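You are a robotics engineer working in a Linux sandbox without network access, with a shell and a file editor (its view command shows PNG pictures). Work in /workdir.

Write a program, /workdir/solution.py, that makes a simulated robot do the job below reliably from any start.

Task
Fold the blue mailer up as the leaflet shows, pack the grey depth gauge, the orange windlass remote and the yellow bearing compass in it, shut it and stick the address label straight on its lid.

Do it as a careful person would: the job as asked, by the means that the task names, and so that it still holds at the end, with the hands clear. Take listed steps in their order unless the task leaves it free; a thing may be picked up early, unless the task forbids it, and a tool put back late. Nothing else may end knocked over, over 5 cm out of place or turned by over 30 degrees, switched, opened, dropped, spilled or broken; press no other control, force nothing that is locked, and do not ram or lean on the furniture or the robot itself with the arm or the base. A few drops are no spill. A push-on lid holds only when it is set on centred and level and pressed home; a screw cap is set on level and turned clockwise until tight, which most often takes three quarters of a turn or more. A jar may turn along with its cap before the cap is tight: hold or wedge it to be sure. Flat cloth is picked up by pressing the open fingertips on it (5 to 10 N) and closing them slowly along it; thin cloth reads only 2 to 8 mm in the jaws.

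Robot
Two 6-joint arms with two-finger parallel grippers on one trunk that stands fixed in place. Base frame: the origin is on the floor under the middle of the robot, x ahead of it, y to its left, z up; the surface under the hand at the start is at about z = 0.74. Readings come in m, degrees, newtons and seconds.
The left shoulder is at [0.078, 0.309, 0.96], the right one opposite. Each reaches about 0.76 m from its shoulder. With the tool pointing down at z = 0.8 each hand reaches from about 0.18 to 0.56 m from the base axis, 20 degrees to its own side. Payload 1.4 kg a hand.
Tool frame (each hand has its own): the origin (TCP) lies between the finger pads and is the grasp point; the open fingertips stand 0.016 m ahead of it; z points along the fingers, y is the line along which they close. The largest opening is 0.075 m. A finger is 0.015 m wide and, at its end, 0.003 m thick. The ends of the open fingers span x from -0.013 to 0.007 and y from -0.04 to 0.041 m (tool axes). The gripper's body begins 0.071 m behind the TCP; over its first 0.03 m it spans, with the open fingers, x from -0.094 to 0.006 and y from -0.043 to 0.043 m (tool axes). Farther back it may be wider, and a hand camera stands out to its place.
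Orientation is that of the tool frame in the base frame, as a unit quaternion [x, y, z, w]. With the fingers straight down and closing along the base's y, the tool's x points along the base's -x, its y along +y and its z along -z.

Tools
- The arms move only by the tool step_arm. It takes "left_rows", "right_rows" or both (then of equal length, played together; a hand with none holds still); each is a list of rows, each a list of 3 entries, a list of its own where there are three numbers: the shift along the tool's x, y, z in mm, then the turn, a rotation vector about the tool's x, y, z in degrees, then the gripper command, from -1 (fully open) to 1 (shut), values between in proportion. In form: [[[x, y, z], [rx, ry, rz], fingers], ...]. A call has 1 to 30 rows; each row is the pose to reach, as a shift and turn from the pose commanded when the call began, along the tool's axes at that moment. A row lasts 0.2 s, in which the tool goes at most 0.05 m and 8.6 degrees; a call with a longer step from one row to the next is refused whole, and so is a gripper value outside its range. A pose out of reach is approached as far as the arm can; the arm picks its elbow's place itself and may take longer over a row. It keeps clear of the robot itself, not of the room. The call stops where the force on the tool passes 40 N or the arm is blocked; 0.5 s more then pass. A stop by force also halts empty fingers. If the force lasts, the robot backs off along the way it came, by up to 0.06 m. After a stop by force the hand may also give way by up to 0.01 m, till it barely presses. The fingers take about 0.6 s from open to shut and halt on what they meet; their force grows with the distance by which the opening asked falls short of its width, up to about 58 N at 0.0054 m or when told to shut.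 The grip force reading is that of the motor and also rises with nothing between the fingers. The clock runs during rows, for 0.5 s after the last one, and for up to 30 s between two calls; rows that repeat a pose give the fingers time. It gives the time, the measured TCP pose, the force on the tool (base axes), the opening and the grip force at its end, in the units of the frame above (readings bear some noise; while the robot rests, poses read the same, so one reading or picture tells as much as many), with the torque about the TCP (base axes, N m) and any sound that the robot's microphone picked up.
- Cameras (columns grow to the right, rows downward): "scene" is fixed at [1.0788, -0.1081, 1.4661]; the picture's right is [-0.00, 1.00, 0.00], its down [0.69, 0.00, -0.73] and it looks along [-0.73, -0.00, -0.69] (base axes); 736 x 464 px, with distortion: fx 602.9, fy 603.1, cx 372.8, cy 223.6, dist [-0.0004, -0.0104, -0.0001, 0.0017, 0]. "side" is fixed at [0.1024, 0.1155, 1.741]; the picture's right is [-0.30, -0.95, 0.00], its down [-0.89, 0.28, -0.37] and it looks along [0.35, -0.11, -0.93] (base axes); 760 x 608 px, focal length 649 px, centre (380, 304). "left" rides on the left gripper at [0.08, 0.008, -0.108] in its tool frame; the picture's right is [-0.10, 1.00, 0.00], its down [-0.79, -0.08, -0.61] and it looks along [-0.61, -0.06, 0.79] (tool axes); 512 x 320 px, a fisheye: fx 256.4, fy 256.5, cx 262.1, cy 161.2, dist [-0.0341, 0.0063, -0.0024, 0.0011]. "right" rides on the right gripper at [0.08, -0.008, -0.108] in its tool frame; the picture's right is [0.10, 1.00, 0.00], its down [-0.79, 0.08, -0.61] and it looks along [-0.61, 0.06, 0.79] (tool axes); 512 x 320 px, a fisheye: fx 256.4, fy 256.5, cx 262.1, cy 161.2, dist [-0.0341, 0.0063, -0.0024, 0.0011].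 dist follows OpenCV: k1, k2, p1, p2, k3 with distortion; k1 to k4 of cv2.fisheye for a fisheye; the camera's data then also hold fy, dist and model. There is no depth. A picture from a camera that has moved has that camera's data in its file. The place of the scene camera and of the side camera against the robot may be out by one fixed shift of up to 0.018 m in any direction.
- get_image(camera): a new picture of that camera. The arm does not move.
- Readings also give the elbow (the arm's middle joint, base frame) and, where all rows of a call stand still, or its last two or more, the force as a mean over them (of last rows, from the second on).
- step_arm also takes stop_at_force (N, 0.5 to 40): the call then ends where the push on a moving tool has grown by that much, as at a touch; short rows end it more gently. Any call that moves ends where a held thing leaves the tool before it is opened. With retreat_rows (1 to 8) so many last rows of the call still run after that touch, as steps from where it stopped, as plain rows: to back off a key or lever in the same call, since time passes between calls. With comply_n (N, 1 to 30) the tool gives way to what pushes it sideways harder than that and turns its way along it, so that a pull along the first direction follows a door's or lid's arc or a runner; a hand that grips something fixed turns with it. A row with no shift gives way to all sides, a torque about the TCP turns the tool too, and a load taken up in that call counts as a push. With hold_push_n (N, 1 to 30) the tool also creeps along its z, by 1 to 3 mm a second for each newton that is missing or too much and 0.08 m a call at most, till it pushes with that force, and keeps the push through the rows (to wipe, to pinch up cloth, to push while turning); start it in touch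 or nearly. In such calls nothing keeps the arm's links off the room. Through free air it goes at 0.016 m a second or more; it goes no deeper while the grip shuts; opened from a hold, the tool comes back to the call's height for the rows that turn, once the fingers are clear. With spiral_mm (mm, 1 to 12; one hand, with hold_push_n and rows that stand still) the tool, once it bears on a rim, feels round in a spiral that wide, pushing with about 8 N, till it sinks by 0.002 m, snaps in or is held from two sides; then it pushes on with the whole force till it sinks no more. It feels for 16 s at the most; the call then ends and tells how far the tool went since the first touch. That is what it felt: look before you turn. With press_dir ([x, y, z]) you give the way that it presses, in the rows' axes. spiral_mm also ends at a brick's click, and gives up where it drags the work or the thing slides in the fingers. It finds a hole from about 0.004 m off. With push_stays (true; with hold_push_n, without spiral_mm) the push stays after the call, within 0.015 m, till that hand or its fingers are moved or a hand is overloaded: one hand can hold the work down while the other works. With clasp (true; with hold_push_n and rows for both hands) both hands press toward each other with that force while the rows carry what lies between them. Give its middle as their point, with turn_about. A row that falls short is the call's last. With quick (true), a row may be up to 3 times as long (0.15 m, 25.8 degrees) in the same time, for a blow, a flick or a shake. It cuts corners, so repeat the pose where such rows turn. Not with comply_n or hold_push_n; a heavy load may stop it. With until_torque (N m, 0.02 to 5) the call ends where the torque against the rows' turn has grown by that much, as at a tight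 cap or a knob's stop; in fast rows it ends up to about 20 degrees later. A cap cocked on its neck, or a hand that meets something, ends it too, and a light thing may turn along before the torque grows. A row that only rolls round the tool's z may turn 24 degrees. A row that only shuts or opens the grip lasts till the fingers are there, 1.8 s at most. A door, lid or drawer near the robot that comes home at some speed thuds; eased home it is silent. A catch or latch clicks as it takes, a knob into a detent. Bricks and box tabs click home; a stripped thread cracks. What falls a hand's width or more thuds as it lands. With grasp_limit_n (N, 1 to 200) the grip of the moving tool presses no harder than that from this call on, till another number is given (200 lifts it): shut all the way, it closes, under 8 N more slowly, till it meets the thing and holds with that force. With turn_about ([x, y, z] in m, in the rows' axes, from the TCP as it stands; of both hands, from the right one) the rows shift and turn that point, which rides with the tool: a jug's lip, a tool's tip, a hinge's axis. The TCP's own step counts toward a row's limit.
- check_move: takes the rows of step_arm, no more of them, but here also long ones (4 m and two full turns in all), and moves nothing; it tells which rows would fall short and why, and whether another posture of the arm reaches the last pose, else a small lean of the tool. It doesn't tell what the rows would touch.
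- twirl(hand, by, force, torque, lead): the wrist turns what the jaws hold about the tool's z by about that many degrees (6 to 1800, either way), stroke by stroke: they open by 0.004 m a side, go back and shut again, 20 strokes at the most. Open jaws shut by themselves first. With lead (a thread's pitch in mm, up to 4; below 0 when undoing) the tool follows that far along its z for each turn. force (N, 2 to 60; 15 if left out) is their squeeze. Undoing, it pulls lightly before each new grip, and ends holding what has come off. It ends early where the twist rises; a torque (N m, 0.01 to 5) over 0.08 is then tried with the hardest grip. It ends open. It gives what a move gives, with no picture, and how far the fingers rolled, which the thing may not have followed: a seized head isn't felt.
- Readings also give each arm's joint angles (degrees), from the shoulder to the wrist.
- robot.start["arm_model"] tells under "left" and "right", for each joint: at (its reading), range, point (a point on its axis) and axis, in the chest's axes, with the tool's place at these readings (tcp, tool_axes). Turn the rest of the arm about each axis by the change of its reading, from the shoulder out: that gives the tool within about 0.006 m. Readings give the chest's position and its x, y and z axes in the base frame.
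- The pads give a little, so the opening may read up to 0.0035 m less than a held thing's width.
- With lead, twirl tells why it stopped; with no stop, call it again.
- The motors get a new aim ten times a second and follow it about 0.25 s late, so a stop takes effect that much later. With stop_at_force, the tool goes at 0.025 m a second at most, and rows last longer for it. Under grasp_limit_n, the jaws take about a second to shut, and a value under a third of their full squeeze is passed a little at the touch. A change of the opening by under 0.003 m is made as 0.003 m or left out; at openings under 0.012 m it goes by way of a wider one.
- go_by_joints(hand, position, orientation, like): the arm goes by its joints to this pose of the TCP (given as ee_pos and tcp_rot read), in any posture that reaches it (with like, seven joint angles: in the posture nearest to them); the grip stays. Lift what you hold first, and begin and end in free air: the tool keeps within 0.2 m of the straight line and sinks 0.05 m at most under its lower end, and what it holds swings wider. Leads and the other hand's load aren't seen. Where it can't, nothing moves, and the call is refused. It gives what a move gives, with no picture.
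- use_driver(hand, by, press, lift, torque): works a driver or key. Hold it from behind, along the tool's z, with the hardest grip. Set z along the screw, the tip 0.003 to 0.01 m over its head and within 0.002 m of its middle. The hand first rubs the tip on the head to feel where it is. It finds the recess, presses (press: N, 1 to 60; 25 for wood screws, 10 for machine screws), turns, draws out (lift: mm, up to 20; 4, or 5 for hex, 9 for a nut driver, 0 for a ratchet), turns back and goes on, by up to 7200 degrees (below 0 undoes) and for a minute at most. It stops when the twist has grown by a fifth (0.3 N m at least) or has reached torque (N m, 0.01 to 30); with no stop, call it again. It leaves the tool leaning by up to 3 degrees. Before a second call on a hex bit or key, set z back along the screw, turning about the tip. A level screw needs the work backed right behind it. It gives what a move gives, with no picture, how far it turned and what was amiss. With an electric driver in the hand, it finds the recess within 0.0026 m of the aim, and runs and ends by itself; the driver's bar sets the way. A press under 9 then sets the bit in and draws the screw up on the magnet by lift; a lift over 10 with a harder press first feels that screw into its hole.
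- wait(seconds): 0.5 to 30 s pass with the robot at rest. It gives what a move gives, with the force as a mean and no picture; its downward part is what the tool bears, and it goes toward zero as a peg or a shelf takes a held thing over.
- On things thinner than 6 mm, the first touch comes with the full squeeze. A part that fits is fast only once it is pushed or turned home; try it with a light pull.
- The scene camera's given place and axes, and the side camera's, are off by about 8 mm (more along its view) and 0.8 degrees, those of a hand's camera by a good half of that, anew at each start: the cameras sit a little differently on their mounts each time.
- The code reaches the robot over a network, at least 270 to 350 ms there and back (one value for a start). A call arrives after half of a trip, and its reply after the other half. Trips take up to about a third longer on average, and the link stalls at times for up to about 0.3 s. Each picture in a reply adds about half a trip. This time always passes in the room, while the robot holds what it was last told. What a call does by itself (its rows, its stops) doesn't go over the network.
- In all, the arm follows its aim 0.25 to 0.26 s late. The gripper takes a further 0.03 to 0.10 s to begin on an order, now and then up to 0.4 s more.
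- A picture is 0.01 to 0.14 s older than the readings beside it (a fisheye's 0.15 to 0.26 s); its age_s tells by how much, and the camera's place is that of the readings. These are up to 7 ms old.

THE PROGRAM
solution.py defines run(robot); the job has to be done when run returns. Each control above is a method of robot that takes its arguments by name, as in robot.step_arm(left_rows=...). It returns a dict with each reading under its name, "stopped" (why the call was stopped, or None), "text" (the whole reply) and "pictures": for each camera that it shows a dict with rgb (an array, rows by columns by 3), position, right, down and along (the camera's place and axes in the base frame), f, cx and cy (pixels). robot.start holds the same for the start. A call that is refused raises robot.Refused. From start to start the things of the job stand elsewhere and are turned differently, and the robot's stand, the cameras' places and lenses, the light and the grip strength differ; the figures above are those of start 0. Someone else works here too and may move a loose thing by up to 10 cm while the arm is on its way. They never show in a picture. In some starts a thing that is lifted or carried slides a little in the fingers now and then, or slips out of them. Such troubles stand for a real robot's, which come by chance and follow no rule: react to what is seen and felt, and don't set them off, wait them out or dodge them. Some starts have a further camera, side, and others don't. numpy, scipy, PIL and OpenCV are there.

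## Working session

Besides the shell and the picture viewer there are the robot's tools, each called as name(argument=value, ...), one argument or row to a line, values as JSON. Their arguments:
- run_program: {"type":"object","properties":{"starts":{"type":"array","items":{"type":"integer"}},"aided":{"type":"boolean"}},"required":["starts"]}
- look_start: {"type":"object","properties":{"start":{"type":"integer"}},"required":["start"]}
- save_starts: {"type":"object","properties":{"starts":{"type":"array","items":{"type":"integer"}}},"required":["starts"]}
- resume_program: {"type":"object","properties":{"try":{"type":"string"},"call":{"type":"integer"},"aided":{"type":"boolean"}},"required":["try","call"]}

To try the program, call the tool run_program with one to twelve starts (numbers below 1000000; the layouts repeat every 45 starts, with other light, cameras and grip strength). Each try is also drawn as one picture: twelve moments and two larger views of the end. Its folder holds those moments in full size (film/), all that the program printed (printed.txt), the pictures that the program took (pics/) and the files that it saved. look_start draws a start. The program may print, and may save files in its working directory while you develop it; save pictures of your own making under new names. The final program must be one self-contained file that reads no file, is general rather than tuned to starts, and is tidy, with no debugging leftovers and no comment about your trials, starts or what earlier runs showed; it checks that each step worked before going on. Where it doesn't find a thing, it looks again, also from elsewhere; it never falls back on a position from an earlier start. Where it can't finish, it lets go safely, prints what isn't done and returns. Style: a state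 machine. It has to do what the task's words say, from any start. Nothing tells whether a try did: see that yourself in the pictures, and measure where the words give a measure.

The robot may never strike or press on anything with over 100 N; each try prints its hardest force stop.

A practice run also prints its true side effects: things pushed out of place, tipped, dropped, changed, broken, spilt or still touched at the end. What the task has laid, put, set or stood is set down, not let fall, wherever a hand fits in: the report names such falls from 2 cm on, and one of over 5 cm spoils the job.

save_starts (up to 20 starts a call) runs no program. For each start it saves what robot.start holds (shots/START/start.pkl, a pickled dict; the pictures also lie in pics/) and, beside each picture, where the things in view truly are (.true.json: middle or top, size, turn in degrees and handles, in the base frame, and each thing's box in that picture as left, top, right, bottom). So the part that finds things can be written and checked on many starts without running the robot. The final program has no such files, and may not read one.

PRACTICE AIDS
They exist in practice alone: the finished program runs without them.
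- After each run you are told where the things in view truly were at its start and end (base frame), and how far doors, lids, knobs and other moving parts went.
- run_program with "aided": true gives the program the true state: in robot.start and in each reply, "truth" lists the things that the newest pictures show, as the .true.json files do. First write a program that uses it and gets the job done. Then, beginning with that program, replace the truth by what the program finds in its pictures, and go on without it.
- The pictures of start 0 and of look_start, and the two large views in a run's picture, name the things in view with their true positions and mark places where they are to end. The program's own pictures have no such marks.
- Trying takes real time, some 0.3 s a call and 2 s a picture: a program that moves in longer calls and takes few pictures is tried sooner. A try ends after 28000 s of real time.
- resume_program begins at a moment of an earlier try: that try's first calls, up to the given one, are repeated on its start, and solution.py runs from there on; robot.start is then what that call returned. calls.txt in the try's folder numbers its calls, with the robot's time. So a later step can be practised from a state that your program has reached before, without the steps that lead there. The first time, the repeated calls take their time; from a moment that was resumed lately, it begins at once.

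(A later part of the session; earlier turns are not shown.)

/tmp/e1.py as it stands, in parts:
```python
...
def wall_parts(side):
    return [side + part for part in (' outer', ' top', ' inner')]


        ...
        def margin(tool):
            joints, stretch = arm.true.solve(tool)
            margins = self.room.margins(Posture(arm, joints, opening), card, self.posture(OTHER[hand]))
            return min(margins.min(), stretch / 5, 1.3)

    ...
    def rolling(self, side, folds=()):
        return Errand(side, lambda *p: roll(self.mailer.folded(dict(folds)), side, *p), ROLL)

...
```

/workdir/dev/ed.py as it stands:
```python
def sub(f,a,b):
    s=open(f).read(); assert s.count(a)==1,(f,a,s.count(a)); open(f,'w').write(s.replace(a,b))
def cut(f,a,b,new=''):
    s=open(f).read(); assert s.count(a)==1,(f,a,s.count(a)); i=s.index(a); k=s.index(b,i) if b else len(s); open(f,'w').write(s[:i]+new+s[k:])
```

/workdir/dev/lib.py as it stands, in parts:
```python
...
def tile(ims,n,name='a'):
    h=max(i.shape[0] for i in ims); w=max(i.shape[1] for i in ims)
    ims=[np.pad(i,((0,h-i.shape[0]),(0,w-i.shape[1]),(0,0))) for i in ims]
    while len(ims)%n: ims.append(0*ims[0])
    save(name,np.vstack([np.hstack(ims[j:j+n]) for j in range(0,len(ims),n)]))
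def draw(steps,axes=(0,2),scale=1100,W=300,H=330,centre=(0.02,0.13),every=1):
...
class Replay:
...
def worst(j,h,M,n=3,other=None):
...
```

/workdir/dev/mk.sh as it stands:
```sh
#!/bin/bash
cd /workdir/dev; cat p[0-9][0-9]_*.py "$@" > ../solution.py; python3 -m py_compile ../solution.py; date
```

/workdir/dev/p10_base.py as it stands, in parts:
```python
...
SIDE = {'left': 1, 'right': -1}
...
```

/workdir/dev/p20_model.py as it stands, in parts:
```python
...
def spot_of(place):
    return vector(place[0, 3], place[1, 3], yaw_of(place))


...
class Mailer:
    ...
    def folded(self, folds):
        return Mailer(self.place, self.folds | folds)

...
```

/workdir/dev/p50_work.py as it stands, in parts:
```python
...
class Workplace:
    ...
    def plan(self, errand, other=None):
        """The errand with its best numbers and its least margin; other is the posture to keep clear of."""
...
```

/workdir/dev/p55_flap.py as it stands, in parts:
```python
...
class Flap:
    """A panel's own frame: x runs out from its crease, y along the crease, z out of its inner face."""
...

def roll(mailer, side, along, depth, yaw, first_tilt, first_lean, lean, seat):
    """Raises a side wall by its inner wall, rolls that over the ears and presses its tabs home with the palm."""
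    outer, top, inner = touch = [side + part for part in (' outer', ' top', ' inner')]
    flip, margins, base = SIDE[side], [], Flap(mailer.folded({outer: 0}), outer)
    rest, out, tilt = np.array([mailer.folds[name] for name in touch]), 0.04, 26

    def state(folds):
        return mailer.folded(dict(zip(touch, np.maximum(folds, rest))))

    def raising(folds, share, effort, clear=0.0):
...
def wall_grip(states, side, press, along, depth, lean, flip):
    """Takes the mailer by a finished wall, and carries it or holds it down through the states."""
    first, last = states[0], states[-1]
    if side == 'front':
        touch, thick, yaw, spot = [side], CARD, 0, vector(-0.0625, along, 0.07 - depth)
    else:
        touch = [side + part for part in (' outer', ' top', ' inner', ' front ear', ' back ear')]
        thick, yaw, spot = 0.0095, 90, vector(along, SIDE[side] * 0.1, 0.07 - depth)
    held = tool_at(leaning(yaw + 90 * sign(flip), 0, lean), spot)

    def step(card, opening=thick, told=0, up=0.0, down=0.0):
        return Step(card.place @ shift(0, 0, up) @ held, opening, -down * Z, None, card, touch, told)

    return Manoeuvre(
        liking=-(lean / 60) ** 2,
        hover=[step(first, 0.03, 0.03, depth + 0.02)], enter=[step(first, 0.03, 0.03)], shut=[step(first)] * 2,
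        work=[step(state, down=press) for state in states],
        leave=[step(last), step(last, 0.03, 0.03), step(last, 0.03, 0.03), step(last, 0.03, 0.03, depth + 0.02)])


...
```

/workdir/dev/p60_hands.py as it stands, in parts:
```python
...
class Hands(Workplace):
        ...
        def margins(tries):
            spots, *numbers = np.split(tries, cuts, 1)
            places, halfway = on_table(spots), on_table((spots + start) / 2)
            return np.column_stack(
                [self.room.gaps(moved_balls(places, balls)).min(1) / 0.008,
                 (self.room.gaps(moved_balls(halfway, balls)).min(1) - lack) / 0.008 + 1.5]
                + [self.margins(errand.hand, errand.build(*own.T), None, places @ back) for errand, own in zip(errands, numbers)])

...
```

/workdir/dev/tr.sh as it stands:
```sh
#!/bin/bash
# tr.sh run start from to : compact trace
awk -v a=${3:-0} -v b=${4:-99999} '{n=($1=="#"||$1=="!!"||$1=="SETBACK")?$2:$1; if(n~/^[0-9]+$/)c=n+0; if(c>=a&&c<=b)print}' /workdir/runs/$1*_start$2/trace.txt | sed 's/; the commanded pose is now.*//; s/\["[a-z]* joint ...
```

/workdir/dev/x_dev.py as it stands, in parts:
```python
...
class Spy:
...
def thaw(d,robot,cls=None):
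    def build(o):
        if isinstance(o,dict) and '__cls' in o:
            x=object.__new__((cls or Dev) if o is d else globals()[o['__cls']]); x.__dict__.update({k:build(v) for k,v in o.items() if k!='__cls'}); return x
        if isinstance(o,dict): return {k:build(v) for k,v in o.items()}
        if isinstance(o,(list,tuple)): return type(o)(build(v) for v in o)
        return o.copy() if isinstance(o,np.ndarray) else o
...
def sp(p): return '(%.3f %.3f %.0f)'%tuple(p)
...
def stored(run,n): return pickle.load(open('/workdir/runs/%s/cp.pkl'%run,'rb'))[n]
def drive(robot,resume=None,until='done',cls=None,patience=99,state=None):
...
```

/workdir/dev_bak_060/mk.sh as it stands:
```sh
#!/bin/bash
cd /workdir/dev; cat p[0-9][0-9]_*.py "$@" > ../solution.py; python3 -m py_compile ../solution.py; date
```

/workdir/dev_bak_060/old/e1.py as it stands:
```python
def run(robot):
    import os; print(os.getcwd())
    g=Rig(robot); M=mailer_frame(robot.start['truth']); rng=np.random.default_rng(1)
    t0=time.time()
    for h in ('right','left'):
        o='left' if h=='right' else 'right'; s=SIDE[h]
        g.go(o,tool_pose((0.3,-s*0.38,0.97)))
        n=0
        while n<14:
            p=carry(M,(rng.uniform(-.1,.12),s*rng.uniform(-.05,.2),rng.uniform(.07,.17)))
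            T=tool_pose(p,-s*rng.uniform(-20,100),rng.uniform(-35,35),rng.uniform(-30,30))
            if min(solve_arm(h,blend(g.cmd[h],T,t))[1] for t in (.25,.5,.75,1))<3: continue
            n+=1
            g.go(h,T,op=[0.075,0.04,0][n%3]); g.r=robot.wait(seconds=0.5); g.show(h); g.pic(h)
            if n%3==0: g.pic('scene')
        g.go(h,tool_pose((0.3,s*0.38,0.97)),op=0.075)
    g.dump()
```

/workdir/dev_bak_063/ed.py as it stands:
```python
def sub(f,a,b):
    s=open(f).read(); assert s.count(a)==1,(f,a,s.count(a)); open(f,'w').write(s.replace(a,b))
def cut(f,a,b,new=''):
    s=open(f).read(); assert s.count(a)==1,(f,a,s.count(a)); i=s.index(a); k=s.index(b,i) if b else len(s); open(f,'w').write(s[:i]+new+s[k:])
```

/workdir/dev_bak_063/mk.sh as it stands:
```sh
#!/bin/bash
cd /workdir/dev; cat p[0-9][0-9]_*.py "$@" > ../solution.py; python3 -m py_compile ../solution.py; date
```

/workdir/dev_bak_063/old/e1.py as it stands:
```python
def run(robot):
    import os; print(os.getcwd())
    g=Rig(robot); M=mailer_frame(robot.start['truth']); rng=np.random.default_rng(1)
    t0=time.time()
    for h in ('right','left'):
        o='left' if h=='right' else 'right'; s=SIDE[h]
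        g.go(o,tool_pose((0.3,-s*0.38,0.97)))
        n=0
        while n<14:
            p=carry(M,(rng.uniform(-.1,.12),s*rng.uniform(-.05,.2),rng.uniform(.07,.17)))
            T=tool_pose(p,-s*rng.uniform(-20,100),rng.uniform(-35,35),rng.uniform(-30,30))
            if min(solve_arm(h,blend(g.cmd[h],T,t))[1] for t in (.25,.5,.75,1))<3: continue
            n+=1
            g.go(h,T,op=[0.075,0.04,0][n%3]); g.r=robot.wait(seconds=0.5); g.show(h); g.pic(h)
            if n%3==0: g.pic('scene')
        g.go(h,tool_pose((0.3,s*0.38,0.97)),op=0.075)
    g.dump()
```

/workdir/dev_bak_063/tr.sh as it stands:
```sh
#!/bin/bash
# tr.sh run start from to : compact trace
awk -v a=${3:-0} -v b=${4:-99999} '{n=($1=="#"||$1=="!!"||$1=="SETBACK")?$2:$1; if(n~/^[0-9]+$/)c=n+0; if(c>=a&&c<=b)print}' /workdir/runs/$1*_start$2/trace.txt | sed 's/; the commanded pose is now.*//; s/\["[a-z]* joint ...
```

View /workdir/v/a.png

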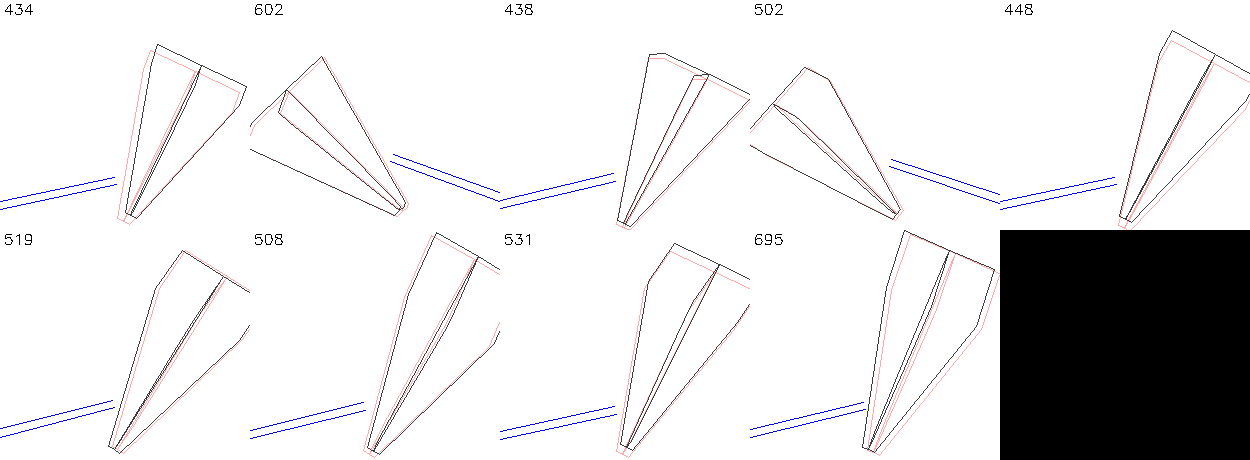

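```bash
cd /workdir/dev; export OMP_NUM_THREADS=1 OPENBLAS_NUM_THREADS=1 PYTHONPATH=/workdir/dev; python3 /tmp/e1.py; cat > t44.py <<'EOF'
from lib import *
import sys
run,n=sys.argv[1],int(sys.argv[2])
state,d=stored(run,n); j=thaw(d,Replay({}))
ims=[]
for side in sys.argv[3:]:
    e=j.plan(j.raising(side,{'back':90})); print(side,'raise',e.margin.round(2),e.numbers.round(3),j.margins(side,e.build(*e.numbers[:,None]))[0].round(1))
    M=e(); ims+=draw(M['enter']+M['fold'][1::2],(1,2),1300,200,260,(SIDE[side]*0.18,0.085))
    e=j.plan(j.rolling(side,{'back':90,side+' outer':45})); print(side,'roll',e.margin.round(2),e.numbers.round(3),j.margins(side,e.build(*e.numbers[:,None]))[0].round(1))
    M=e(); ims+=draw(M['enter']+M['bend'][2:]+M['comb']+M['shut'][:1],(1,2),1600,200,260,(SIDE[side]*0.125,0.075))
tile(ims,6)
EOF
python3 t44.py 063_start5 407 left
```

```text
Traceback (most recent call last):
  File "/workdir/dev/t44.py", line 1, in <module>
    from lib import *
  File "/workdir/dev/lib.py", line 1, in <module>
    from util import *
  File "/workdir/dev/util.py", line 2, in <module>
    import numpy as np, cv2
ModuleNotFoundError: No module named 'cv2'
```

View /workdir/v/a.png

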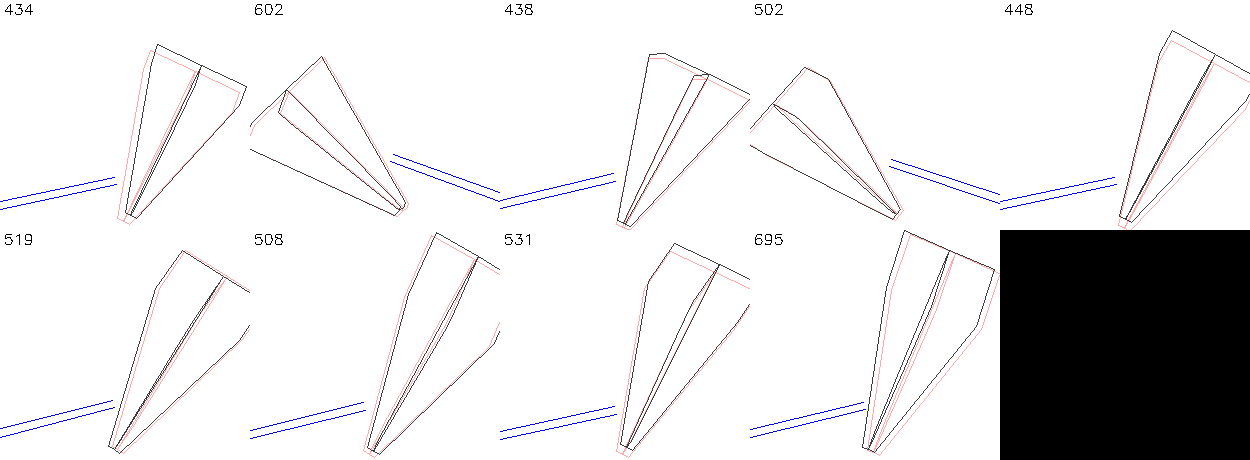

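```bash
cd /workdir/dev; export OMP_NUM_THREADS=1 OPENBLAS_NUM_THREADS=1; rm ../v/a.png; python3 t44.py 063_start5 407 left
```

```text
left raise 0.53 [  0.035   0.021  -6.151  34.374 -15.278  19.964   8.225 -45.   ] [3.6 2.  2.  0.6 2.  1.1 1.3 0.5]
left roll 0.06 [  0.025 -35.017  23.934] [3.6 2.  2.  1.9 2.  0.1]
```

View /workdir/v/a.png

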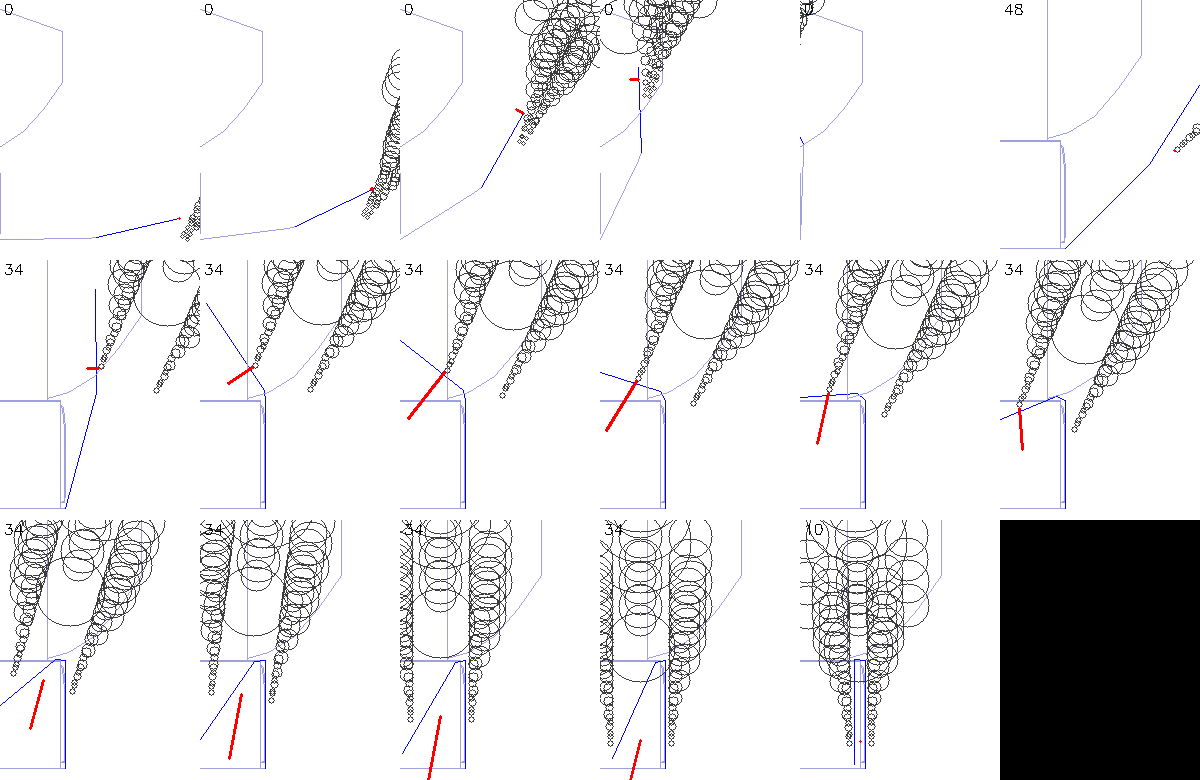

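```bash
cd /workdir/dev; export OMP_NUM_THREADS=1 OPENBLAS_NUM_THREADS=1; python3 - <<'EOF'
from ed import *
f='p55_flap.py'
sub(f,"(0.048, 0.7, (90, 80, 50), 3), (0.042, 0.3, (90, 95, 50), 4), (0.03, 0, (90, 98, 52), 4), (0.015, 0, (90, 98, 58), 3))],",
"(0.047, 0.7, (90, 70, 48), 3), (0.042, 0.3, (90, 85, 48), 4), (0.03, 0, (90, 98, 50), 4), (0.015, 0, (90, 98, 58), 3))],")
sub(f,"""    outer, top, inner = touch = wall_parts(side)
    flip, base, gap = SIDE[side], Flap(mailer.folded({outer: 0}), outer), 0.034
    rest = np.array([mailer.folds[name] for name in touch])

    def state(folds):
        return mailer.folded(dict(zip(touch, folds)))
""","""    outer, top, inner = parts = wall_parts(side)
    flip, base, gap = SIDE[side], Flap(mailer.folded({outer: 0}), outer), 0.034
    rest, touch = np.array([mailer.folds[name] for name in parts]), parts + ears_of(side)

    def state(folds):
        return mailer.folded(dict(zip(parts, folds)))
""")
sub(f,"def roll(mailer","""def ears_of(side):
    return [side + ' front ear', side + ' back ear']


def roll(mailer""")
sub(f,"touch = wall_parts(side) + [side + ' front ear', side + ' back ear']","touch = wall_parts(side) + ears_of(side)")
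sub(f,"touch = [side + part for part in (' outer', ' top', ' inner', ' front ear', ' back ear')]","touch = wall_parts(side) + ears_of(side)")
sub('p60_hands.py',"standing | {side + ' front ear': 90, side + ' back ear': 90, 'front': 88.5, 'back': 89}","standing | dict.fromkeys(ears_of(side), 90) | {'front': 88.5, 'back': 89}")
EOF
cat > t45.py <<'EOF'
from lib import *
import sys
for run,n in (('063_start5',407),('063_start1',419),('063_start9',483)):
  state,d=stored(run,n); j=thaw(d,Replay({})); print(run,sp(spot_of(j.mailer.place)))
  for side in SIDE:
    e=j.plan(j.raising(side,{'back':90})); print(side,'raise',e.margin.round(2),e.numbers.round(3),j.margins(side,e.build(*e.numbers[:,None]))[0].round(1))
    e=j.plan(j.rolling(side,{'back':90,side+' outer':45})); print(side,'roll',e.margin.round(2),e.numbers.round(3),j.margins(side,e.build(*e.numbers[:,None]))[0].round(1))
    if e.margin<.6: worst(j,side,e(),2)
EOF
python3 t45.py
```

```text
063_start5 (0.386 0.003 -15)
left raise 0.53 [  0.035   0.021  -6.151  34.374 -15.278  19.964   8.225 -45.   ] [3.6 2.  2.  0.6 2.  1.1 1.3 0.5]
left roll 0.91 [  0.02  -37.529  24.167] [3.6 2.  2.  1.9 2.  0.9]
right raise 1.09 [  0.016   0.018  -4.136 -39.56    8.292 -58.227 -35.961   6.614] [1.8 2.  2.  1.9 1.4 1.5 1.6 1.1]
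right roll -0.24 [  0.025 -33.55   20.453] [ 0.3 -0.2  2.  -0.1  2.  -0.2]
    -0.54 comb 0 [4.0, 4.0, 2.0, 1.9, 6.9, -0.5] [36.0, 18.0, 42.0, -2.0, -17.0, 50.0]
    -0.52 comb 1 [4.7, 4.0, 2.0, 1.9, 6.6, -0.5] [38.0, 23.0, 35.0, 7.0, -23.0, 50.0]
063_start1 (0.388 -0.102 -24)
left raise 0.68 [ -0.      0.02   -7.347  40.25  -25.538  -2.162  38.536 -35.218] [3.9 2.  2.  0.8 1.7 2.  1.4 0.7]
left roll 0.91 [  0.018 -36.995  23.884] [3.7 2.  2.  1.9 2.  0.9]
right raise 0.98 [  0.03    0.017 -40.239 -34.262  17.696 -41.343 -36.86  -17.298] [1.9 2.  2.  1.9 1.1 1.7 1.4 1. ]
right roll -0.57 [ 0.025 10.    19.672] [ 2.8  2.   2.   1.9  2.  -0.6]
    -0.87 comb 3 [4.3, 10.3, 2.0, 1.9, 4.1, -0.9] [11.0, 42.0, 11.0, 46.0, 6.0, 35.0]
    -0.87 drag 0 [4.1, 10.1, 2.0, 1.9, 4.0, -0.9] [11.0, 42.0, 12.0, 47.0, 4.0, 35.0]
063_start9 (0.383 -0.110 -29)
left raise 0.95 [ -0.007   0.018  -5.421  41.407 -14.942  -2.597 -15.531 -45.   ] [1.  2.  2.  1.  1.7 2.  1.5 0.9]
left roll 0.9 [  0.02  -37.169  23.913] [3.7 2.  2.  1.9 2.  0.9]
right raise 0.9 [  0.025   0.018 -30.263 -31.071  22.607 -31.306 -23.997 -16.3  ] [2.8 1.6 2.  1.4 0.9 1.1 1.4 0.9]
right roll -0.85 [ 0.025 10.    21.345] [ 2.6  1.5  2.   1.4  2.  -0.9]
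    -1.15 leave 2 [2.6, 11.9, 2.0, 1.9, 10.6, -1.2] [10.0, 31.0, 9.0, 58.0, 6.0, 38.0]
    -1.07 comb 0 [4.8, 9.3, 2.0, 1.9, 6.6, -1.1] [4.0, 30.0, 22.0, 38.0, 18.0, 32.0]
```

```bash
cd /workdir/dev; cat > rs.sh <<'EOF'
#!/bin/bash
# rs.sh run call state until [patience]
printf "\n\ndef run(robot): drive(robot,resume=('%s',%s),state=%s,until='%s',patience=%s)\n" "$1" "$2" "$3" "$4" "${5:-2}" > e41.py; ./mk.sh x_dev.py e41.py
EOF
chmod +x rs.sh; ./rs.sh 063_start5 407 "'lock the walls'" 'fetch an item' 1
```

```text
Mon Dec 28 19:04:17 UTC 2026
```

resume_program(
  try="063_start5",
  call=407,
  aided=true,
)

```text
start 5: the program ran to its end; ended at 1213 s after 241 calls; force stops 0; side effects: none; picture: runs/064_start5/film.png
truly, at the start (base frame, m): blue mailer middle [0.345, 0.011, 0.741], turned -67.0 degrees; grey depth gauge middle [0.619, 0.311, 0.758], turned -99.0 degrees; blue mailer inside top [0.349, 0.012, 0.743], turned -67.0 degrees; orange windlass remote middle [0.529, 0.321, 0.758], turned -92.0 degrees; yellow bearing compass middle [0.445, 0.33, 0.758], turned -96.0 degrees; address label middle [0.561, -0.291, 0.815], turned -67.0 degrees; blue mailer front wall middle [0.258, -0.027, 0.741], turned to 0.0 degrees (shut 90.0, open 0.0); blue mailer right front ear middle [0.31, -0.144, 0.741], turned to -0.0 degrees (shut 90.0, open 0.0); blue mailer right outer wall middle [0.4, -0.115, 0.741], turned to 0.0 degrees (shut 90.0, open 0.0); blue mailer left front ear middle [0.209, 0.091, 0.741], turned to -0.0 degrees (shut 90.0, open 0.0); blue mailer right wall top middle [0.414, -0.149, 0.741], turned to 0.0 degrees (shut 90.0, open 0.0); blue mailer back wall middle [0.433, 0.048, 0.741], turned to -0.0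 degrees (shut 90.0, open 0.0); blue mailer left outer wall middle [0.291, 0.136, 0.741], turned to 0.0 degrees (shut 90.0, open 0.0); blue mailer right inner wall middle [0.428, -0.183, 0.741], turned to 0.0 degrees (shut 90.0, open 0.0); blue mailer right back ear middle [0.482, -0.07, 0.741], turned to 0.0 degrees (shut 90.0, open 0.0); blue mailer left wall top middle [0.277, 0.17, 0.741], turned to 0.0 degrees (shut 90.0, open 0.0)
truly, at the end (base frame, m): blue mailer middle [0.379, 0.001, 0.741], turned -90.0 degrees; grey depth gauge middle [0.619, 0.311, 0.758], turned -99.0 degrees; blue mailer inside top [0.383, 0.002, 0.743], turned -90.0 degrees; orange windlass remote middle [0.529, 0.321, 0.758], turned -92.0 degrees; yellow bearing compass middle [0.445, 0.33, 0.758], turned -96.0 degrees; address label middle [0.561, -0.291, 0.815], turned -67.0 degrees; blue mailer right wall top middle [0.379, -0.099, 0.809], turned to 80.6 degrees (shut 90.0, open 0.0); blue mailer right lid wing middle [0.443, -0.115, 0.869], turned to 0.2 degrees (shut 90.0, open 0.0); blue mailer left wall top middle [0.378, 0.102, 0.809], turned to 81.6 degrees (shut 90.0, open 0.0); blue mailer right inner wall middle [0.379, -0.095, 0.777], turned to 98.7 degrees (shut 90.0, open 0.0); blue mailer right outer wall middle [0.379, -0.102, 0.775], turned to 89.7 degrees (shut 90.0, open 0.0); blue mailer left front ear middle [0.344, 0.101, 0.774], turned to 89.5 degrees (shut 90.0, open 0.0); blue mailer right back ear middle [0.414, -0.098, 0.774], turned to 89.6 degrees (shut 90.0, open 0.0); blue mailer left inner wall middle [0.378, 0.098, 0.776], turned to 97.7 degrees (shut 90.0, open 0.0); blue mailer left outer wall middle [0.378, 0.105, 0.775], turned to 89.6 degrees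 (shut 90.0, open 0.0); blue mailer right front ear middle [0.345, -0.099, 0.774], turned to 89.6 degrees (shut 90.0, open 0.0)
truly, parts that move: blue mailer front wall turns from 90 (shut) to 0 (open) degrees: 0 at the start, 0 to 148.8 on the way, 88.2 at the end; blue mailer right front ear turns from 90 (shut) to 0 (open) degrees: -0 at the start, -35.8 to 145.9 on the way, 89.6 at the end; blue mailer right outer wall turns from 90 (shut) to 0 (open) degrees: 0 at the start, -0.1 to 90.4 on the way, 89.7 at the end; blue mailer left front ear turns from 90 (shut) to 0 (open) degrees: -0 at the start, -35.8 to 147.5 on the way, 89.5 at the end; blue mailer right wall top turns from 90 (shut) to 0 (open) degrees: 0 at the start, -0.4 to 99.5 on the way, 80.6 at the end; blue mailer back wall turns from 90 (shut) to 0 (open) degrees: -0 at the start, -0 to 89.7 on the way, 89.6 at the end; blue mailer left outer wall turns from 90 (shut) to 0 (open) degrees: 0 at the start, -0.1 to 90.4 on the way, 89.6 at the end; blue mailer right inner wall turns from 90 (shut) to 0 (open) degrees: 0 at the start, 0 to 106.5 on the way, 98.7 at the end
END fetch an item 648 t1211 cpu67 Rtop=81 Rinner=99 fr=88 Ltop=82 Linner=98
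```

```bash
cd /workdir/dev; export OMP_NUM_THREADS=1 OPENBLAS_NUM_THREADS=1; W=150 ./tr.sh 064 5 | head -60
```

```text
# 407 lock the walls t817 cpu1 | 
# 407 hoist the back t817 cpu1 | 
 choose 0.3 r [0.109, 0.022, 36.705, 0.738] [2.1 2. 2. 1.9 2. 1.6 1.6 1.6] help 1.9 [-0.02, 0.15, 95.33, 14.34, 0.04] 11s
 station 0.9 (0.370 -0.114 -13) r 8s
 choose 1.8 r [0.097, 0.039, 16.005, 0.635] 2s
 414 look rs q0.77 (0.387 0.002 -15) | 
 420 grasp r 2.3
 424 look rs q0.79 (0.373 -0.112 -14) | 
 slide True (0.370 -0.114 -13) -> (0.373 -0.112 -14)
 choose 0.9 r [0.109, 0.023, 37.498, 0.389] help 1.9 [-0.01, 0.15, -91.12, -40.0, 0.04] 6s
 429 look ls q0.65 (0.374 -0.111 -15) | 
 436 look rs q0.72 (0.373 -0.112 -14) | 
 440 grasp r 2.1
 445 look ls q0.66 (0.370 -0.110 -16) | RbkE 88/93 bk 89/37
# 445 lock the walls t906 cpu30 | RbkE=93 RfrE=86 bk=37 Rinner=18 LbkE=87 LfrE=88 Linner=13
 448 look ls q0.64 (0.368 -0.111 -16) | RbkE 88/93
 457 held Louter=85.5 Linner=22.5 l op 0.0 lag 2.1 F [-0. 0. 2.] r op 2.1 lag 6.5 F [ 1. -0. 4.]
 461 look ls q0.79 (0.367 -0.114 -15) Louter=46 Linner=13? | RbkE 88/94 Louter 46/86
 463 look lsl q0.71 (0.366 -0.114 -15) Louter=44 Linner=19? | RbkE 88/93 Louter 44/86
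 465 look lsll q0.70 (0.367 -0.114 -15) Louter=45 Linner=16 | RbkE 88/93 Louter 45/86
# 465 lock the walls t952 cpu37 | RbkE=93 RfrE=86 Rinner=18 LbkE=87 Louter=86 Linner=15
 470 look ls q0.72 (0.365 -0.112 -15) | RbkE 88/93
 507 held Louter=90.3 Linner=55.6 l op 34.2 lag 4.5 F [-1. -0. 3.] r op 2.1 lag 7.0 F [ 0. -0. 4.]
 !! 518 None 'heard: click, click']
 526 look lrs q0.72 (0.367 -0.114 -16) | 
# 526 lock the walls t1027 cpu42 | RfrE=86 Rinner=18 Ltop=80 Linner=99
 choose 1.0 r [0.023, 0.017, -16.411, -37.901, 7.938, -26.82, -39.203, -17.969] help 1.3 [-0.04, 0.02, -13.71, -0.72] 3s
 530 look ls q0.68 (0.368 -0.113 -16) | 
 535 grasp l 8.9
 543 look rs q0.84 (0.368 -0.113 -16) | 
 552 held Router=86.3 Rinner=28.7 l op 8.9 lag 3.2 F [ 0. 1. 12.] r op 0.0 lag 1.6 F [ 1. -0. 1.]
 557 look rs q0.82 (0.368 -0.114 -16) Router=47 Rinner=20 | Router 47/86
# 557 lock the walls t1082 cpu47 | RfrE=86 Router=86 Rinner=20 fr=88 Ltop=80 Linner=99
 choose -0.9 r [0.001, 0.857, 26.489] [ 4.1 1.2 2. 1.8 2. -0.9] 3s
 station 1.3 (0.370 0.000 0) r 6s
 choose 1.3 l [-0.042, 0.022, -13.623, -1.0] 2s
 564 look ls q0.65 (0.368 -0.112 -16) | Router 47/86
 570 grasp l 8.9
 577 look ls q0.60 (0.372 0.002 -0) | Router 47/86
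 slide True (0.370 0.000 0) -> (0.372 0.002 -0)
 choose 0.9 r [0.021, -36.92, 23.898] help 1.3 [-0.04, 0.02, -13.15, -0.72] 5s
 583 look ls q0.65 (0.372 0.002 -0) | Router 47/86
 590 grasp l 9.1
 598 look rs q0.76 (0.372 0.004 -0) | 
 627 held Router=90.3 Rinner=55.3 l op 9.1 lag 4.6 F [ 0. 1. 12.] r op 34.0 lag 3.2 F [ 0. -1. 4.]
 !! 630 row 2 (right hand): the held thing left the tool
 !! 640 None 'heard: click, click']
 648 look lrs q0.75 (0.373 0.005 0) | 
# 648 lock the walls t1211 cpu67 | Rtop=81 Rinner=99 fr=88 Ltop=82 Linner=98
```

```bash
cd /workdir/dev; export OMP_NUM_THREADS=1 OPENBLAS_NUM_THREADS=1; python3 cl.py 064 471 523 "left outer,left top,left inner" | cut -c1-120 | sed 's/L\(outer\|top\|inner\)=//g'; python3 cl.py 064 600 645 "right outer,right top,right inner" | cut -c1-140 | sed 's/R\(outer\|top\|inner\)=//g'
```

```text
471 arrive[2406] l1 lag[0,0,1] op48 F[0,0,0]
472 roll_sid[2408] l13 lag[0,0,1] op34 F[0,1,-1] | 74 2 15 @374,-115,742 y-105
474 follow[2409] l5 lag[-1,-1,1] op34 F[-1,2,0] | 90 5 18 @374,-115,741 y-105
476 follow[2409] l1 lag[-1,2,-2] op34 F[-1,3,3] | 90 10 24 @374,-115,741 y-105
478 follow[2409] l2 lag[-1,4,2] op34 F[-1,5,5] | 90 20 28 @374,-116,741 y-105
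480 follow[2409] l1 lag[-1,1,-1] op34 F[-2,3,5] | 90 31 28 @374,-116,741 y-105
482 follow[2409] l2 lag[0,3,-1] op34 F[-3,3,5] | 90 55 28 @374,-116,741 y-105
484 follow[2409] l2 lag[4,-3,4] op34 F[1,0,3] | 90 68 25 @374,-116,741 y-105
486 follow[2409] l1 lag[4,-3,3] op34 F[0,0,3] | 90 70 25 @374,-116,741 y-105
488 follow[2409] l1 lag[4,-2,3] op34 F[0,-1,3] | 90 71 25 @374,-116,741 y-105
490 follow[2411] l2 lag[0,-2,1] op34 F[0,0,3] | 90 85 25 @374,-116,741 y-105
492 follow[2411] l2 lag[-3,-2,-1] op34 F[3,1,2] | 90 99 29 @374,-116,741 y-105
494 follow[2411] l1 lag[-3,-2,-2] op34 F[0,0,3] | 90 99 30 @374,-116,741 y-105
496 follow[2411] l1 lag[-3,-1,-2] op34 F[0,-1,3] | 90 100 30 @374,-116,741 y-105
498 follow[2411] l3 lag[-3,-1,-1] op34 F[-1,1,4] | 90 100 45 @374,-116,741 y-105
500 follow[2411] l3 lag[-4,-1,-2] op34 F[0,-1,3] | 90 99 55 @374,-116,741 y-105
502 follow[2411] l1 lag[-3,0,-3] op34 F[-1,1,3] | 90 99 56 @374,-116,741 y-105
504 follow[2411] l1 lag[-3,0,-3] op34 F[-1,1,2] | 90 99 56 @374,-116,741 y-105
506 wait[2412]
508 follow[2413] l2 lag[-1,0,-2] op26 F[1,0,-1] | 90 94 68 @374,-116,742 y-106
510 follow[2413] l2 lag[0,-1,-2] op18 F[-1,2,1] | 90 75 95 @375,-117,742 y-106
512 roll_sid[2416] l2 lag[-1,0,-1] op9 F[0,1,0] | 90 73 107 @374,-118,741 y-106
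514 roll_sid[2416] l2 lag[-2,-3,1] op9 F[-2,4,2] | 90 75 106 @375,-118,743 y-106
516 roll_sid[2419] l2 lag[-2,-1,-1] op9 F[-1,1,-1] | 90 75 105 @374,-118,742 y-106
518 roll_sid[2419] l3 lag[-4,-1,-2] op9 F[-2,0,8] | 90 80 100 @374,-118,741 y-106
520 roll_sid[2420] l10 lag[1,0,1] op26 F[0,0,-2] | 90 80 99 @374,-118,741 y-106
522 let_go[2421] r6 lag[-1,0,0] op22 F[1,0,-1] | 90 80 99 @374,-118,741 y-106
600 roll_sid[2408] r13 lag[0,1,1] op34 F[0,-1,-2] | 76 1 20 @377,0,742 y-90
602 follow[2409] r5 lag[0,1,0] op34 F[0,-2,1] | 90 6 25 @378,0,741 y-90
604 follow[2409] r1 lag[-1,0,0] op34 F[-1,-4,3] | 90 12 33 @378,0,741 y-90
606 follow[2409] r2 lag[-1,-1,0] op34 F[-1,-3,6] | 90 28 38 @378,0,741 y-90
608 follow[2409] r2 lag[0,-3,-1] op34 F[-1,-2,4] | 90 58 36 @378,0,741 y-90
610 follow[2409] r2 lag[3,1,2] op34 F[-1,-1,4] | 90 67 35 @378,0,741 y-90
612 follow[2409] r1 lag[3,1,2] op34 F[0,0,4] | 90 67 35 @378,0,741 y-90
614 follow[2409] r1 lag[3,1,2] op34 F[0,0,3] | 90 68 35 @378,0,741 y-90
616 follow[2411] r2 lag[1,1,2] op34 F[1,-2,2] | 90 81 34 @378,0,741 y-90
618 follow[2411] r2 lag[-2,1,-2] op34 F[0,-2,4] | 90 99 34 @378,0,741 y-90
620 follow[2411] r3 lag[-4,1,-2] op34 F[0,0,3] | 90 99 48 @378,0,741 y-90
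622 follow[2411] r1 lag[-4,1,-2] op34 F[-1,0,3] | 90 99 48 @378,0,741 y-90
624 follow[2411] r3 lag[-3,0,0] op34 F[0,0,3] | 90 99 55 @378,0,741 y-90
626 wait[2412]
628 follow[2413] r2 lag[-1,0,1] op27 F[-1,-2,1] | 90 95 67 @378,0,742 y-90
630 follow[2413] r2 lag[0,1,2] op16 F[-1,0,0] | 90 72 100 @379,2,742 y-89 !! row 2 (right hand): the held thing left the 
632 follow[2413] l1 lag[-1,3,-4] op9 F[-1,0,8] r1 lag[-1,2,1] op16 F[0,-2,1] | 90 72 101 @379,2,741 y-89
634 roll_sid[2416] r2 lag[0,1,1] op9 F[-1,-2,1] | 90 74 106 @378,2,742 y-90
636 roll_sid[2416] r2 lag[0,2,3] op9 F[-1,-4,2] | 90 76 104 @379,2,742 y-89
638 roll_sid[2419] r2 lag[1,1,1] op10 F[0,0,0] | 90 76 104 @379,2,741 y-89
640 roll_sid[2419] r3 lag[-1,1,0] op10 F[0,0,8] | 90 80 100 @379,2,741 y-89
642 roll_sid[2420] r10 lag[0,2,1] op26 F[0,0,-1] | 90 81 99 @379,2,741 y-89
644 let_go[2421] l6 lag[2,1,1] op30 F[0,0,0] | 90 81 99 @379,1,741 y-90
```

```bash
cd /workdir/dev; ./rs.sh 064_start5 648 None 'done' 1
```

```text
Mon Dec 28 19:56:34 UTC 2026
```

resume_program(
  try="064_start5",
  call=648,
  aided=true,
)

```text
start 5: the program ran to its end; ended at 1965 s after 378 calls; force stops 0; side effects: ml box lid is still touched; ml box flap is still touched; picture: runs/065_start5/film.png
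truly, at the start (base frame, m): blue mailer middle [0.345, 0.011, 0.741], turned -67.0 degrees; grey depth gauge middle [0.619, 0.311, 0.758], turned -99.0 degrees; blue mailer inside top [0.349, 0.012, 0.743], turned -67.0 degrees; orange windlass remote middle [0.529, 0.321, 0.758], turned -92.0 degrees; yellow bearing compass middle [0.445, 0.33, 0.758], turned -96.0 degrees; address label middle [0.561, -0.291, 0.815], turned -67.0 degrees; blue mailer front wall middle [0.258, -0.027, 0.741], turned to 0.0 degrees (shut 90.0, open 0.0); blue mailer right front ear middle [0.31, -0.144, 0.741], turned to -0.0 degrees (shut 90.0, open 0.0); blue mailer right outer wall middle [0.4, -0.115, 0.741], turned to 0.0 degrees (shut 90.0, open 0.0); blue mailer left front ear middle [0.209, 0.091, 0.741], turned to -0.0 degrees (shut 90.0, open 0.0); blue mailer right wall top middle [0.414, -0.149, 0.741], turned to 0.0 degrees (shut 90.0, open 0.0); blue mailer back wall middle [0.433, 0.048, 0.741], turned to -0.0 degrees (shut 90.0, open 0.0); blue mailer left outer wall middle [0.291, 0.136, 0.741], turned to 0.0 degrees (shut 90.0, open 0.0); blue mailer right inner wall middle [0.428, -0.183, 0.741], turned to 0.0 degrees (shut 90.0, open 0.0); blue mailer right back ear middle [0.482, -0.07, 0.741], turned to 0.0 degrees (shut 90.0, open 0.0); blue mailer left wall top middle [0.277, 0.17, 0.741], turned to 0.0 degrees (shut 90.0, open 0.0)
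truly, at the end (base frame, m): blue mailer middle [0.461, 0.087, 0.741], turned -45.0 degrees; grey depth gauge middle [0.432, 0.141, 0.752], turned -136.0 degrees; orange windlass remote middle [0.458, 0.092, 0.752], turned -136.0 degrees; yellow bearing compass middle [0.497, 0.043, 0.752], turned -86.0 degrees; address label middle [0.561, -0.291, 0.815], turned -67.0 degrees; blue mailer tuck flap middle [0.404, 0.031, 0.804], turned to 50.2 degrees (shut 90.0, open 0.0); blue mailer front wall middle [0.417, 0.044, 0.775], turned to 90.5 degrees (shut 90.0, open 0.0); blue mailer right front ear middle [0.507, -0.008, 0.773], turned to 89.6 degrees (shut 90.0, open 0.0); blue mailer right wall top middle [0.531, 0.016, 0.809], turned to 80.9 degrees (shut 90.0, open 0.0); blue mailer right lid wing middle [0.524, 0.02, 0.792], turned to 91.0 degrees (shut 90.0, open 0.0); blue mailer lid middle [0.462, 0.088, 0.816], turned to 82.4 degrees (shut 90.0, open 0.0); blue mailer right inner wall middle [0.528, 0.018, 0.777], turned to 98.4 degrees (shut 90.0, open 0.0); blue mailer right outer wall middle [0.533, 0.013, 0.775], turned to 89.7 degrees (shut 90.0, open 0.0); blue mailer right back ear middle [0.555, 0.039, 0.774], turned to 89.6 degrees (shut 90.0, open 0.0); blue mailer back wall middle [0.504, 0.13, 0.775], turned to 90.1 degrees (shut 90.0, open 0.0); blue mailer left lid wing middle [0.394, 0.151, 0.792], turned to 89.1 degrees (shut 90.0, open 0.0)
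truly, parts that move: blue mailer front wall turns from 90 (shut) to 0 (open) degrees: 0 at the start, 0 to 90.5 on the way, 90.5 at the end; blue mailer right front ear turns from 90 (shut) to 0 (open) degrees: -0 at the start, -0 to 90 on the way, 89.6 at the end; blue mailer right outer wall turns from 90 (shut) to 0 (open) degrees: 0 at the start, 0 to 90.4 on the way, 89.7 at the end; blue mailer left front ear turns from 90 (shut) to 0 (open) degrees: -0 at the start, -0 to 90.1 on the way, 89.6 at the end; blue mailer right wall top turns from 90 (shut) to 0 (open) degrees: 0 at the start, 0 to 99.5 on the way, 80.9 at the end; blue mailer back wall turns from 90 (shut) to 0 (open) degrees: -0 at the start, -0 to 91.2 on the way, 90.1 at the end; blue mailer left outer wall turns from 90 (shut) to 0 (open) degrees: 0 at the start, 0 to 90.4 on the way, 89.6 at the end; blue mailer right inner wall turns from 90 (shut) to 0 (open) degrees: 0 at the start, 0 to 106.5 on the way, 98.4 at the end
END shut the lid 1026 t1965 cpu137 Ltop=83 Linner=97 lid=82 tuck=50 Rtop=81 Rinner=98
909 shut the lid: the mailer is not where it was
1026 shut the lid: the arm fell short of a pose
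```

```bash
cd /workdir/dev; export OMP_NUM_THREADS=1 OPENBLAS_NUM_THREADS=1; W=170 ./tr.sh 065 5 | grep -v '^ [0-9]* look.*| $'
```

```text
# 648 fetch an item t1211 cpu1 | 
 653 sight gauge True 0.79 (0.611 0.312 81) [0.619, 0.311, 0.758] yaw -99 tilt 0
 choose 0.9 l [0.01, -45.0, 0.87, -11.724, 0.0] 0s
 choose 0.8 l [-0.009, -35.14, 0.66, -13.915, -0.304, 12.0, -146.309] 1s
 659 sight gauge True 0.80 (0.612 0.312 81) [0.619, 0.311, 0.758] yaw -99 tilt 0
 665 grasp l 52.1
# 666 lay the item t1246 cpu3 | Ltop=82 Linner=98
 678 sight gauge True 0.42 (0.395 0.057 2) [0.396, 0.054, 0.752] yaw -178 tilt 0
# 678 fetch an item t1268 cpu5 | Ltop=82 Linner=98
 680 sight remote True 0.70 (0.524 0.323 89) [0.529, 0.321, 0.758] yaw -92 tilt 0
 choose 0.9 l [0.017, -29.876, 0.341, 0.048, 0.002] 0s
 choose 0.9 l [-0.01, -30.29, 0.565, 0.375, -0.018, -0.169, -65.586] 1s
 687 sight remote True 0.72 (0.524 0.322 87) [0.529, 0.321, 0.758] yaw -92 tilt 0
 691 grasp l 41.4
# 692 lay the item t1299 cpu7 | Ltop=82 Linner=98
 708 sight remote True 0.59 (0.376 0.005 -0) [0.384, 0.001, 0.752] yaw 180 tilt 0
# 708 fetch an item t1323 cpu8 | Ltop=82 Linner=98 Rtop=81 Rinner=99
 710 sight compass True 0.69 (0.440 0.331 0) [0.445, 0.33, 0.758] yaw -96 tilt 0
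 choose 0.9 l [0.0, -29.606, -0.721, 167.504, 0.003] 0s
 choose 0.9 l [0.0, -42.538, -0.494, -171.578, 0.09, 8.989, 162.893] 1s
 714 sight compass True 0.82 (0.441 0.333 0) [0.445, 0.33, 0.758] yaw -96 tilt 0
 718 grasp l 54.5
# 719 lay the item t1349 cpu10 | Ltop=82 Linner=98 Rtop=81 Rinner=99
 733 sight compass True 0.84 (0.371 -0.047 160) [0.383, -0.053, 0.752] yaw -126 tilt 0
# 733 fetch an item t1370 cpu12 | Ltop=82 Linner=98 Rtop=81 Rinner=99
# 733 fold the lid flaps t1370 cpu12 | Ltop=82 Linner=98 Rtop=81 Rinner=99
 choose 0.9 r [0.201, 0.041, 34.592, 0.282] help 0.9 [0.06, 0.02, -36.44, -0.59] 5s
 744 grasp l 2.9
 755 grasp r 2.1
 758 held Rwing=110.3 l op 2.9 lag 5.1 F [-1. 2. 9.] r op 2.1 lag 4.9 F [ 1. -2. 0.]
# 764 fold the lid flaps t1435 cpu20 | Ltop=82 Linner=98 Rwing=63 Rtop=81 Rinner=99
 choose 0.9 r [0.196, 0.04, 35.2, 4.555, -1.0] help 0.9 [-0.04, 0.02, -12.85, -0.26] 3s
 775 grasp l 9.1
 790 held Rwing=152.9 l op 9.1 lag 5.6 F [ 1. -1. 11.] r op 20.3 lag 2.3 F [-0. -2. -0.]
 794 look rs q0.72 (0.368 0.006 0) Rwing=91? | Louter 92/90
 796 look rsr q0.74 (0.369 0.005 0) Rwing=90? | Louter 92/90
 798 look rsrl q0.72 (0.370 0.005 0) Rwing=90? | Louter 92/90
# 798 fold the lid flaps t1509 cpu27 | Ltop=82 Linner=97 Rtop=81 Rinner=99
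 choose 0.9 l [0.212, 0.034, -38.094, -0.886] help 0.9 [-0.06, 0.02, -36.01, 1.0] 4s
 805 look rs q0.82 (0.367 0.009 0) | Louter 93/90
 810 grasp r 2.9
 815 look ls q0.71 (0.367 0.009 0) | Louter 93/90
 819 grasp l 2.1
 822 held Lwing=109.3 l op 2.1 lag 5.3 F [-2. -0. -0.] r op 2.9 lag 5.3 F [-0. 1. 10.]
 826 look ls q0.66 (0.366 0.005 -0) Lwing=58? | Louter 93/90
 828 look lsl q0.66 (0.367 0.005 -0) Lwing=64? | Louter 93/90
 830 look lslr q0.68 (0.367 0.006 -0) Lwing=64? | Louter 93/90
# 830 fold the lid flaps t1580 cpu36 | Lwing=62 Ltop=82 Linner=97 Rtop=81 Rinner=99
 choose 1.6 l [0.188, 0.04, -35.224, 3.304, 0.024] help 1.7 [-0.06, 0.04, 0.02, 0.04] 4s
 836 look rs q0.79 (0.367 0.007 -1) | Louter 93/90
 840 grasp r 2.5
 847 look ls q0.75 (0.365 0.006 -1) | Louter 94/90
 852 held Lwing=152.6 l op 20.3 lag 1.6 F [-0. 2. 1.] r op 2.5 lag 3.6 F [1. 1. 8.]
 856 look ls q0.72 (0.365 0.006 -2) Lwing=92? | Louter 93/90
 858 look lsl q0.68 (0.365 0.005 -2) Lwing=93? | Louter 93/90
 860 look lslr q0.70 (0.365 0.005 -2) Lwing=92? | Louter 93/90
# 860 fold the lid flaps t1648 cpu44 | Ltop=82 Linner=97 Rtop=81 Rinner=99
 choose 0.8 r [-0.035, 0.044, -25.78, 0.792] help 0.8 [0.05, 0.02, -46.0, -0.98] 57s
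 865 look ls q0.53 (0.368 0.006 -1) | Louter 92/90
 871 grasp l 2.9
 878 look rs q0.81 (0.365 0.008 -2) | Louter 93/90
 884 grasp r 2.1
 887 held tuck=78.8 l op 2.9 lag 4.9 F [ 0. -0. 9.] r op 2.1 lag 2.2 F [-1. 1. 1.]
 891 look rs q0.76 (0.362 0.006 -1) tuck=89 | Louter 93/90 tuck 89/45
# 891 fold the lid flaps t1736 cpu103 | Ltop=82 Linner=97 tuck=45 Rtop=81 Rinner=99
# 891 shut the lid t1736 cpu103 | Ltop=82 Linner=97 tuck=45 Rtop=81 Rinner=99
 choose 0.9 l [0.001, 2.914, 43.411, 1.306, -0.738] help 1.4 [0.0, -70.37, 11.85, 21.33] 3s
 895 look ls q0.59 (0.365 0.008 -1) | Louter 93/90 tuck 89/45
 SETBACK 909 the mailer is not where it was shut_lid/look/look
 915 look ls q0.68 (0.394 0.050 22) lid=-2 tuck=96? | Louter 92/90 tuck 95/44
 917 look ls q0.71 (0.394 0.051 22) lid=-2 tuck=95? | tuck 95/44
 919 look lsl q0.68 (0.394 0.051 22) lid=-2? tuck=95? | tuck 95/44
# 921 shut the lid t1806 cpu115 | Ltop=82 Linner=97 tuck=44 Rtop=81 Rinner=98
 choose 0.9 r [-0.005, 12.288, 53.699, 17.0, -0.169] help 1.3 [-0.0, 62.47, -15.0, 23.52] 16s
 941 look lrs q0.79 (0.393 0.052 22) | tuck 59/62
 976 look lrs q0.77 (0.406 0.059 22) | tuck 120/78
 1016 held lid=86.5 tuck=46.0 l op 0.0 lag 6.8 F [ 1. -0. 14.]
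 1021 look rs q0.79 (0.415 0.066 27) lid=90? tuck=90? | lid 90/76 tuck 90/50
 1024 look rsr q0.62 (0.415 0.066 27) lid=92? tuck=90? | lid 90/82 tuck 90/50
 !! 1026 None ['left hand out of reach, approached as far as the arm can: row 9 (row 9: the arm would meet the other arm; short by 0.013 m and 2.0 degrees)', "left joints
 SETBACK 1026 the arm fell short of a pose shut_lid/verify/measure/gaze/travel/move/play
```

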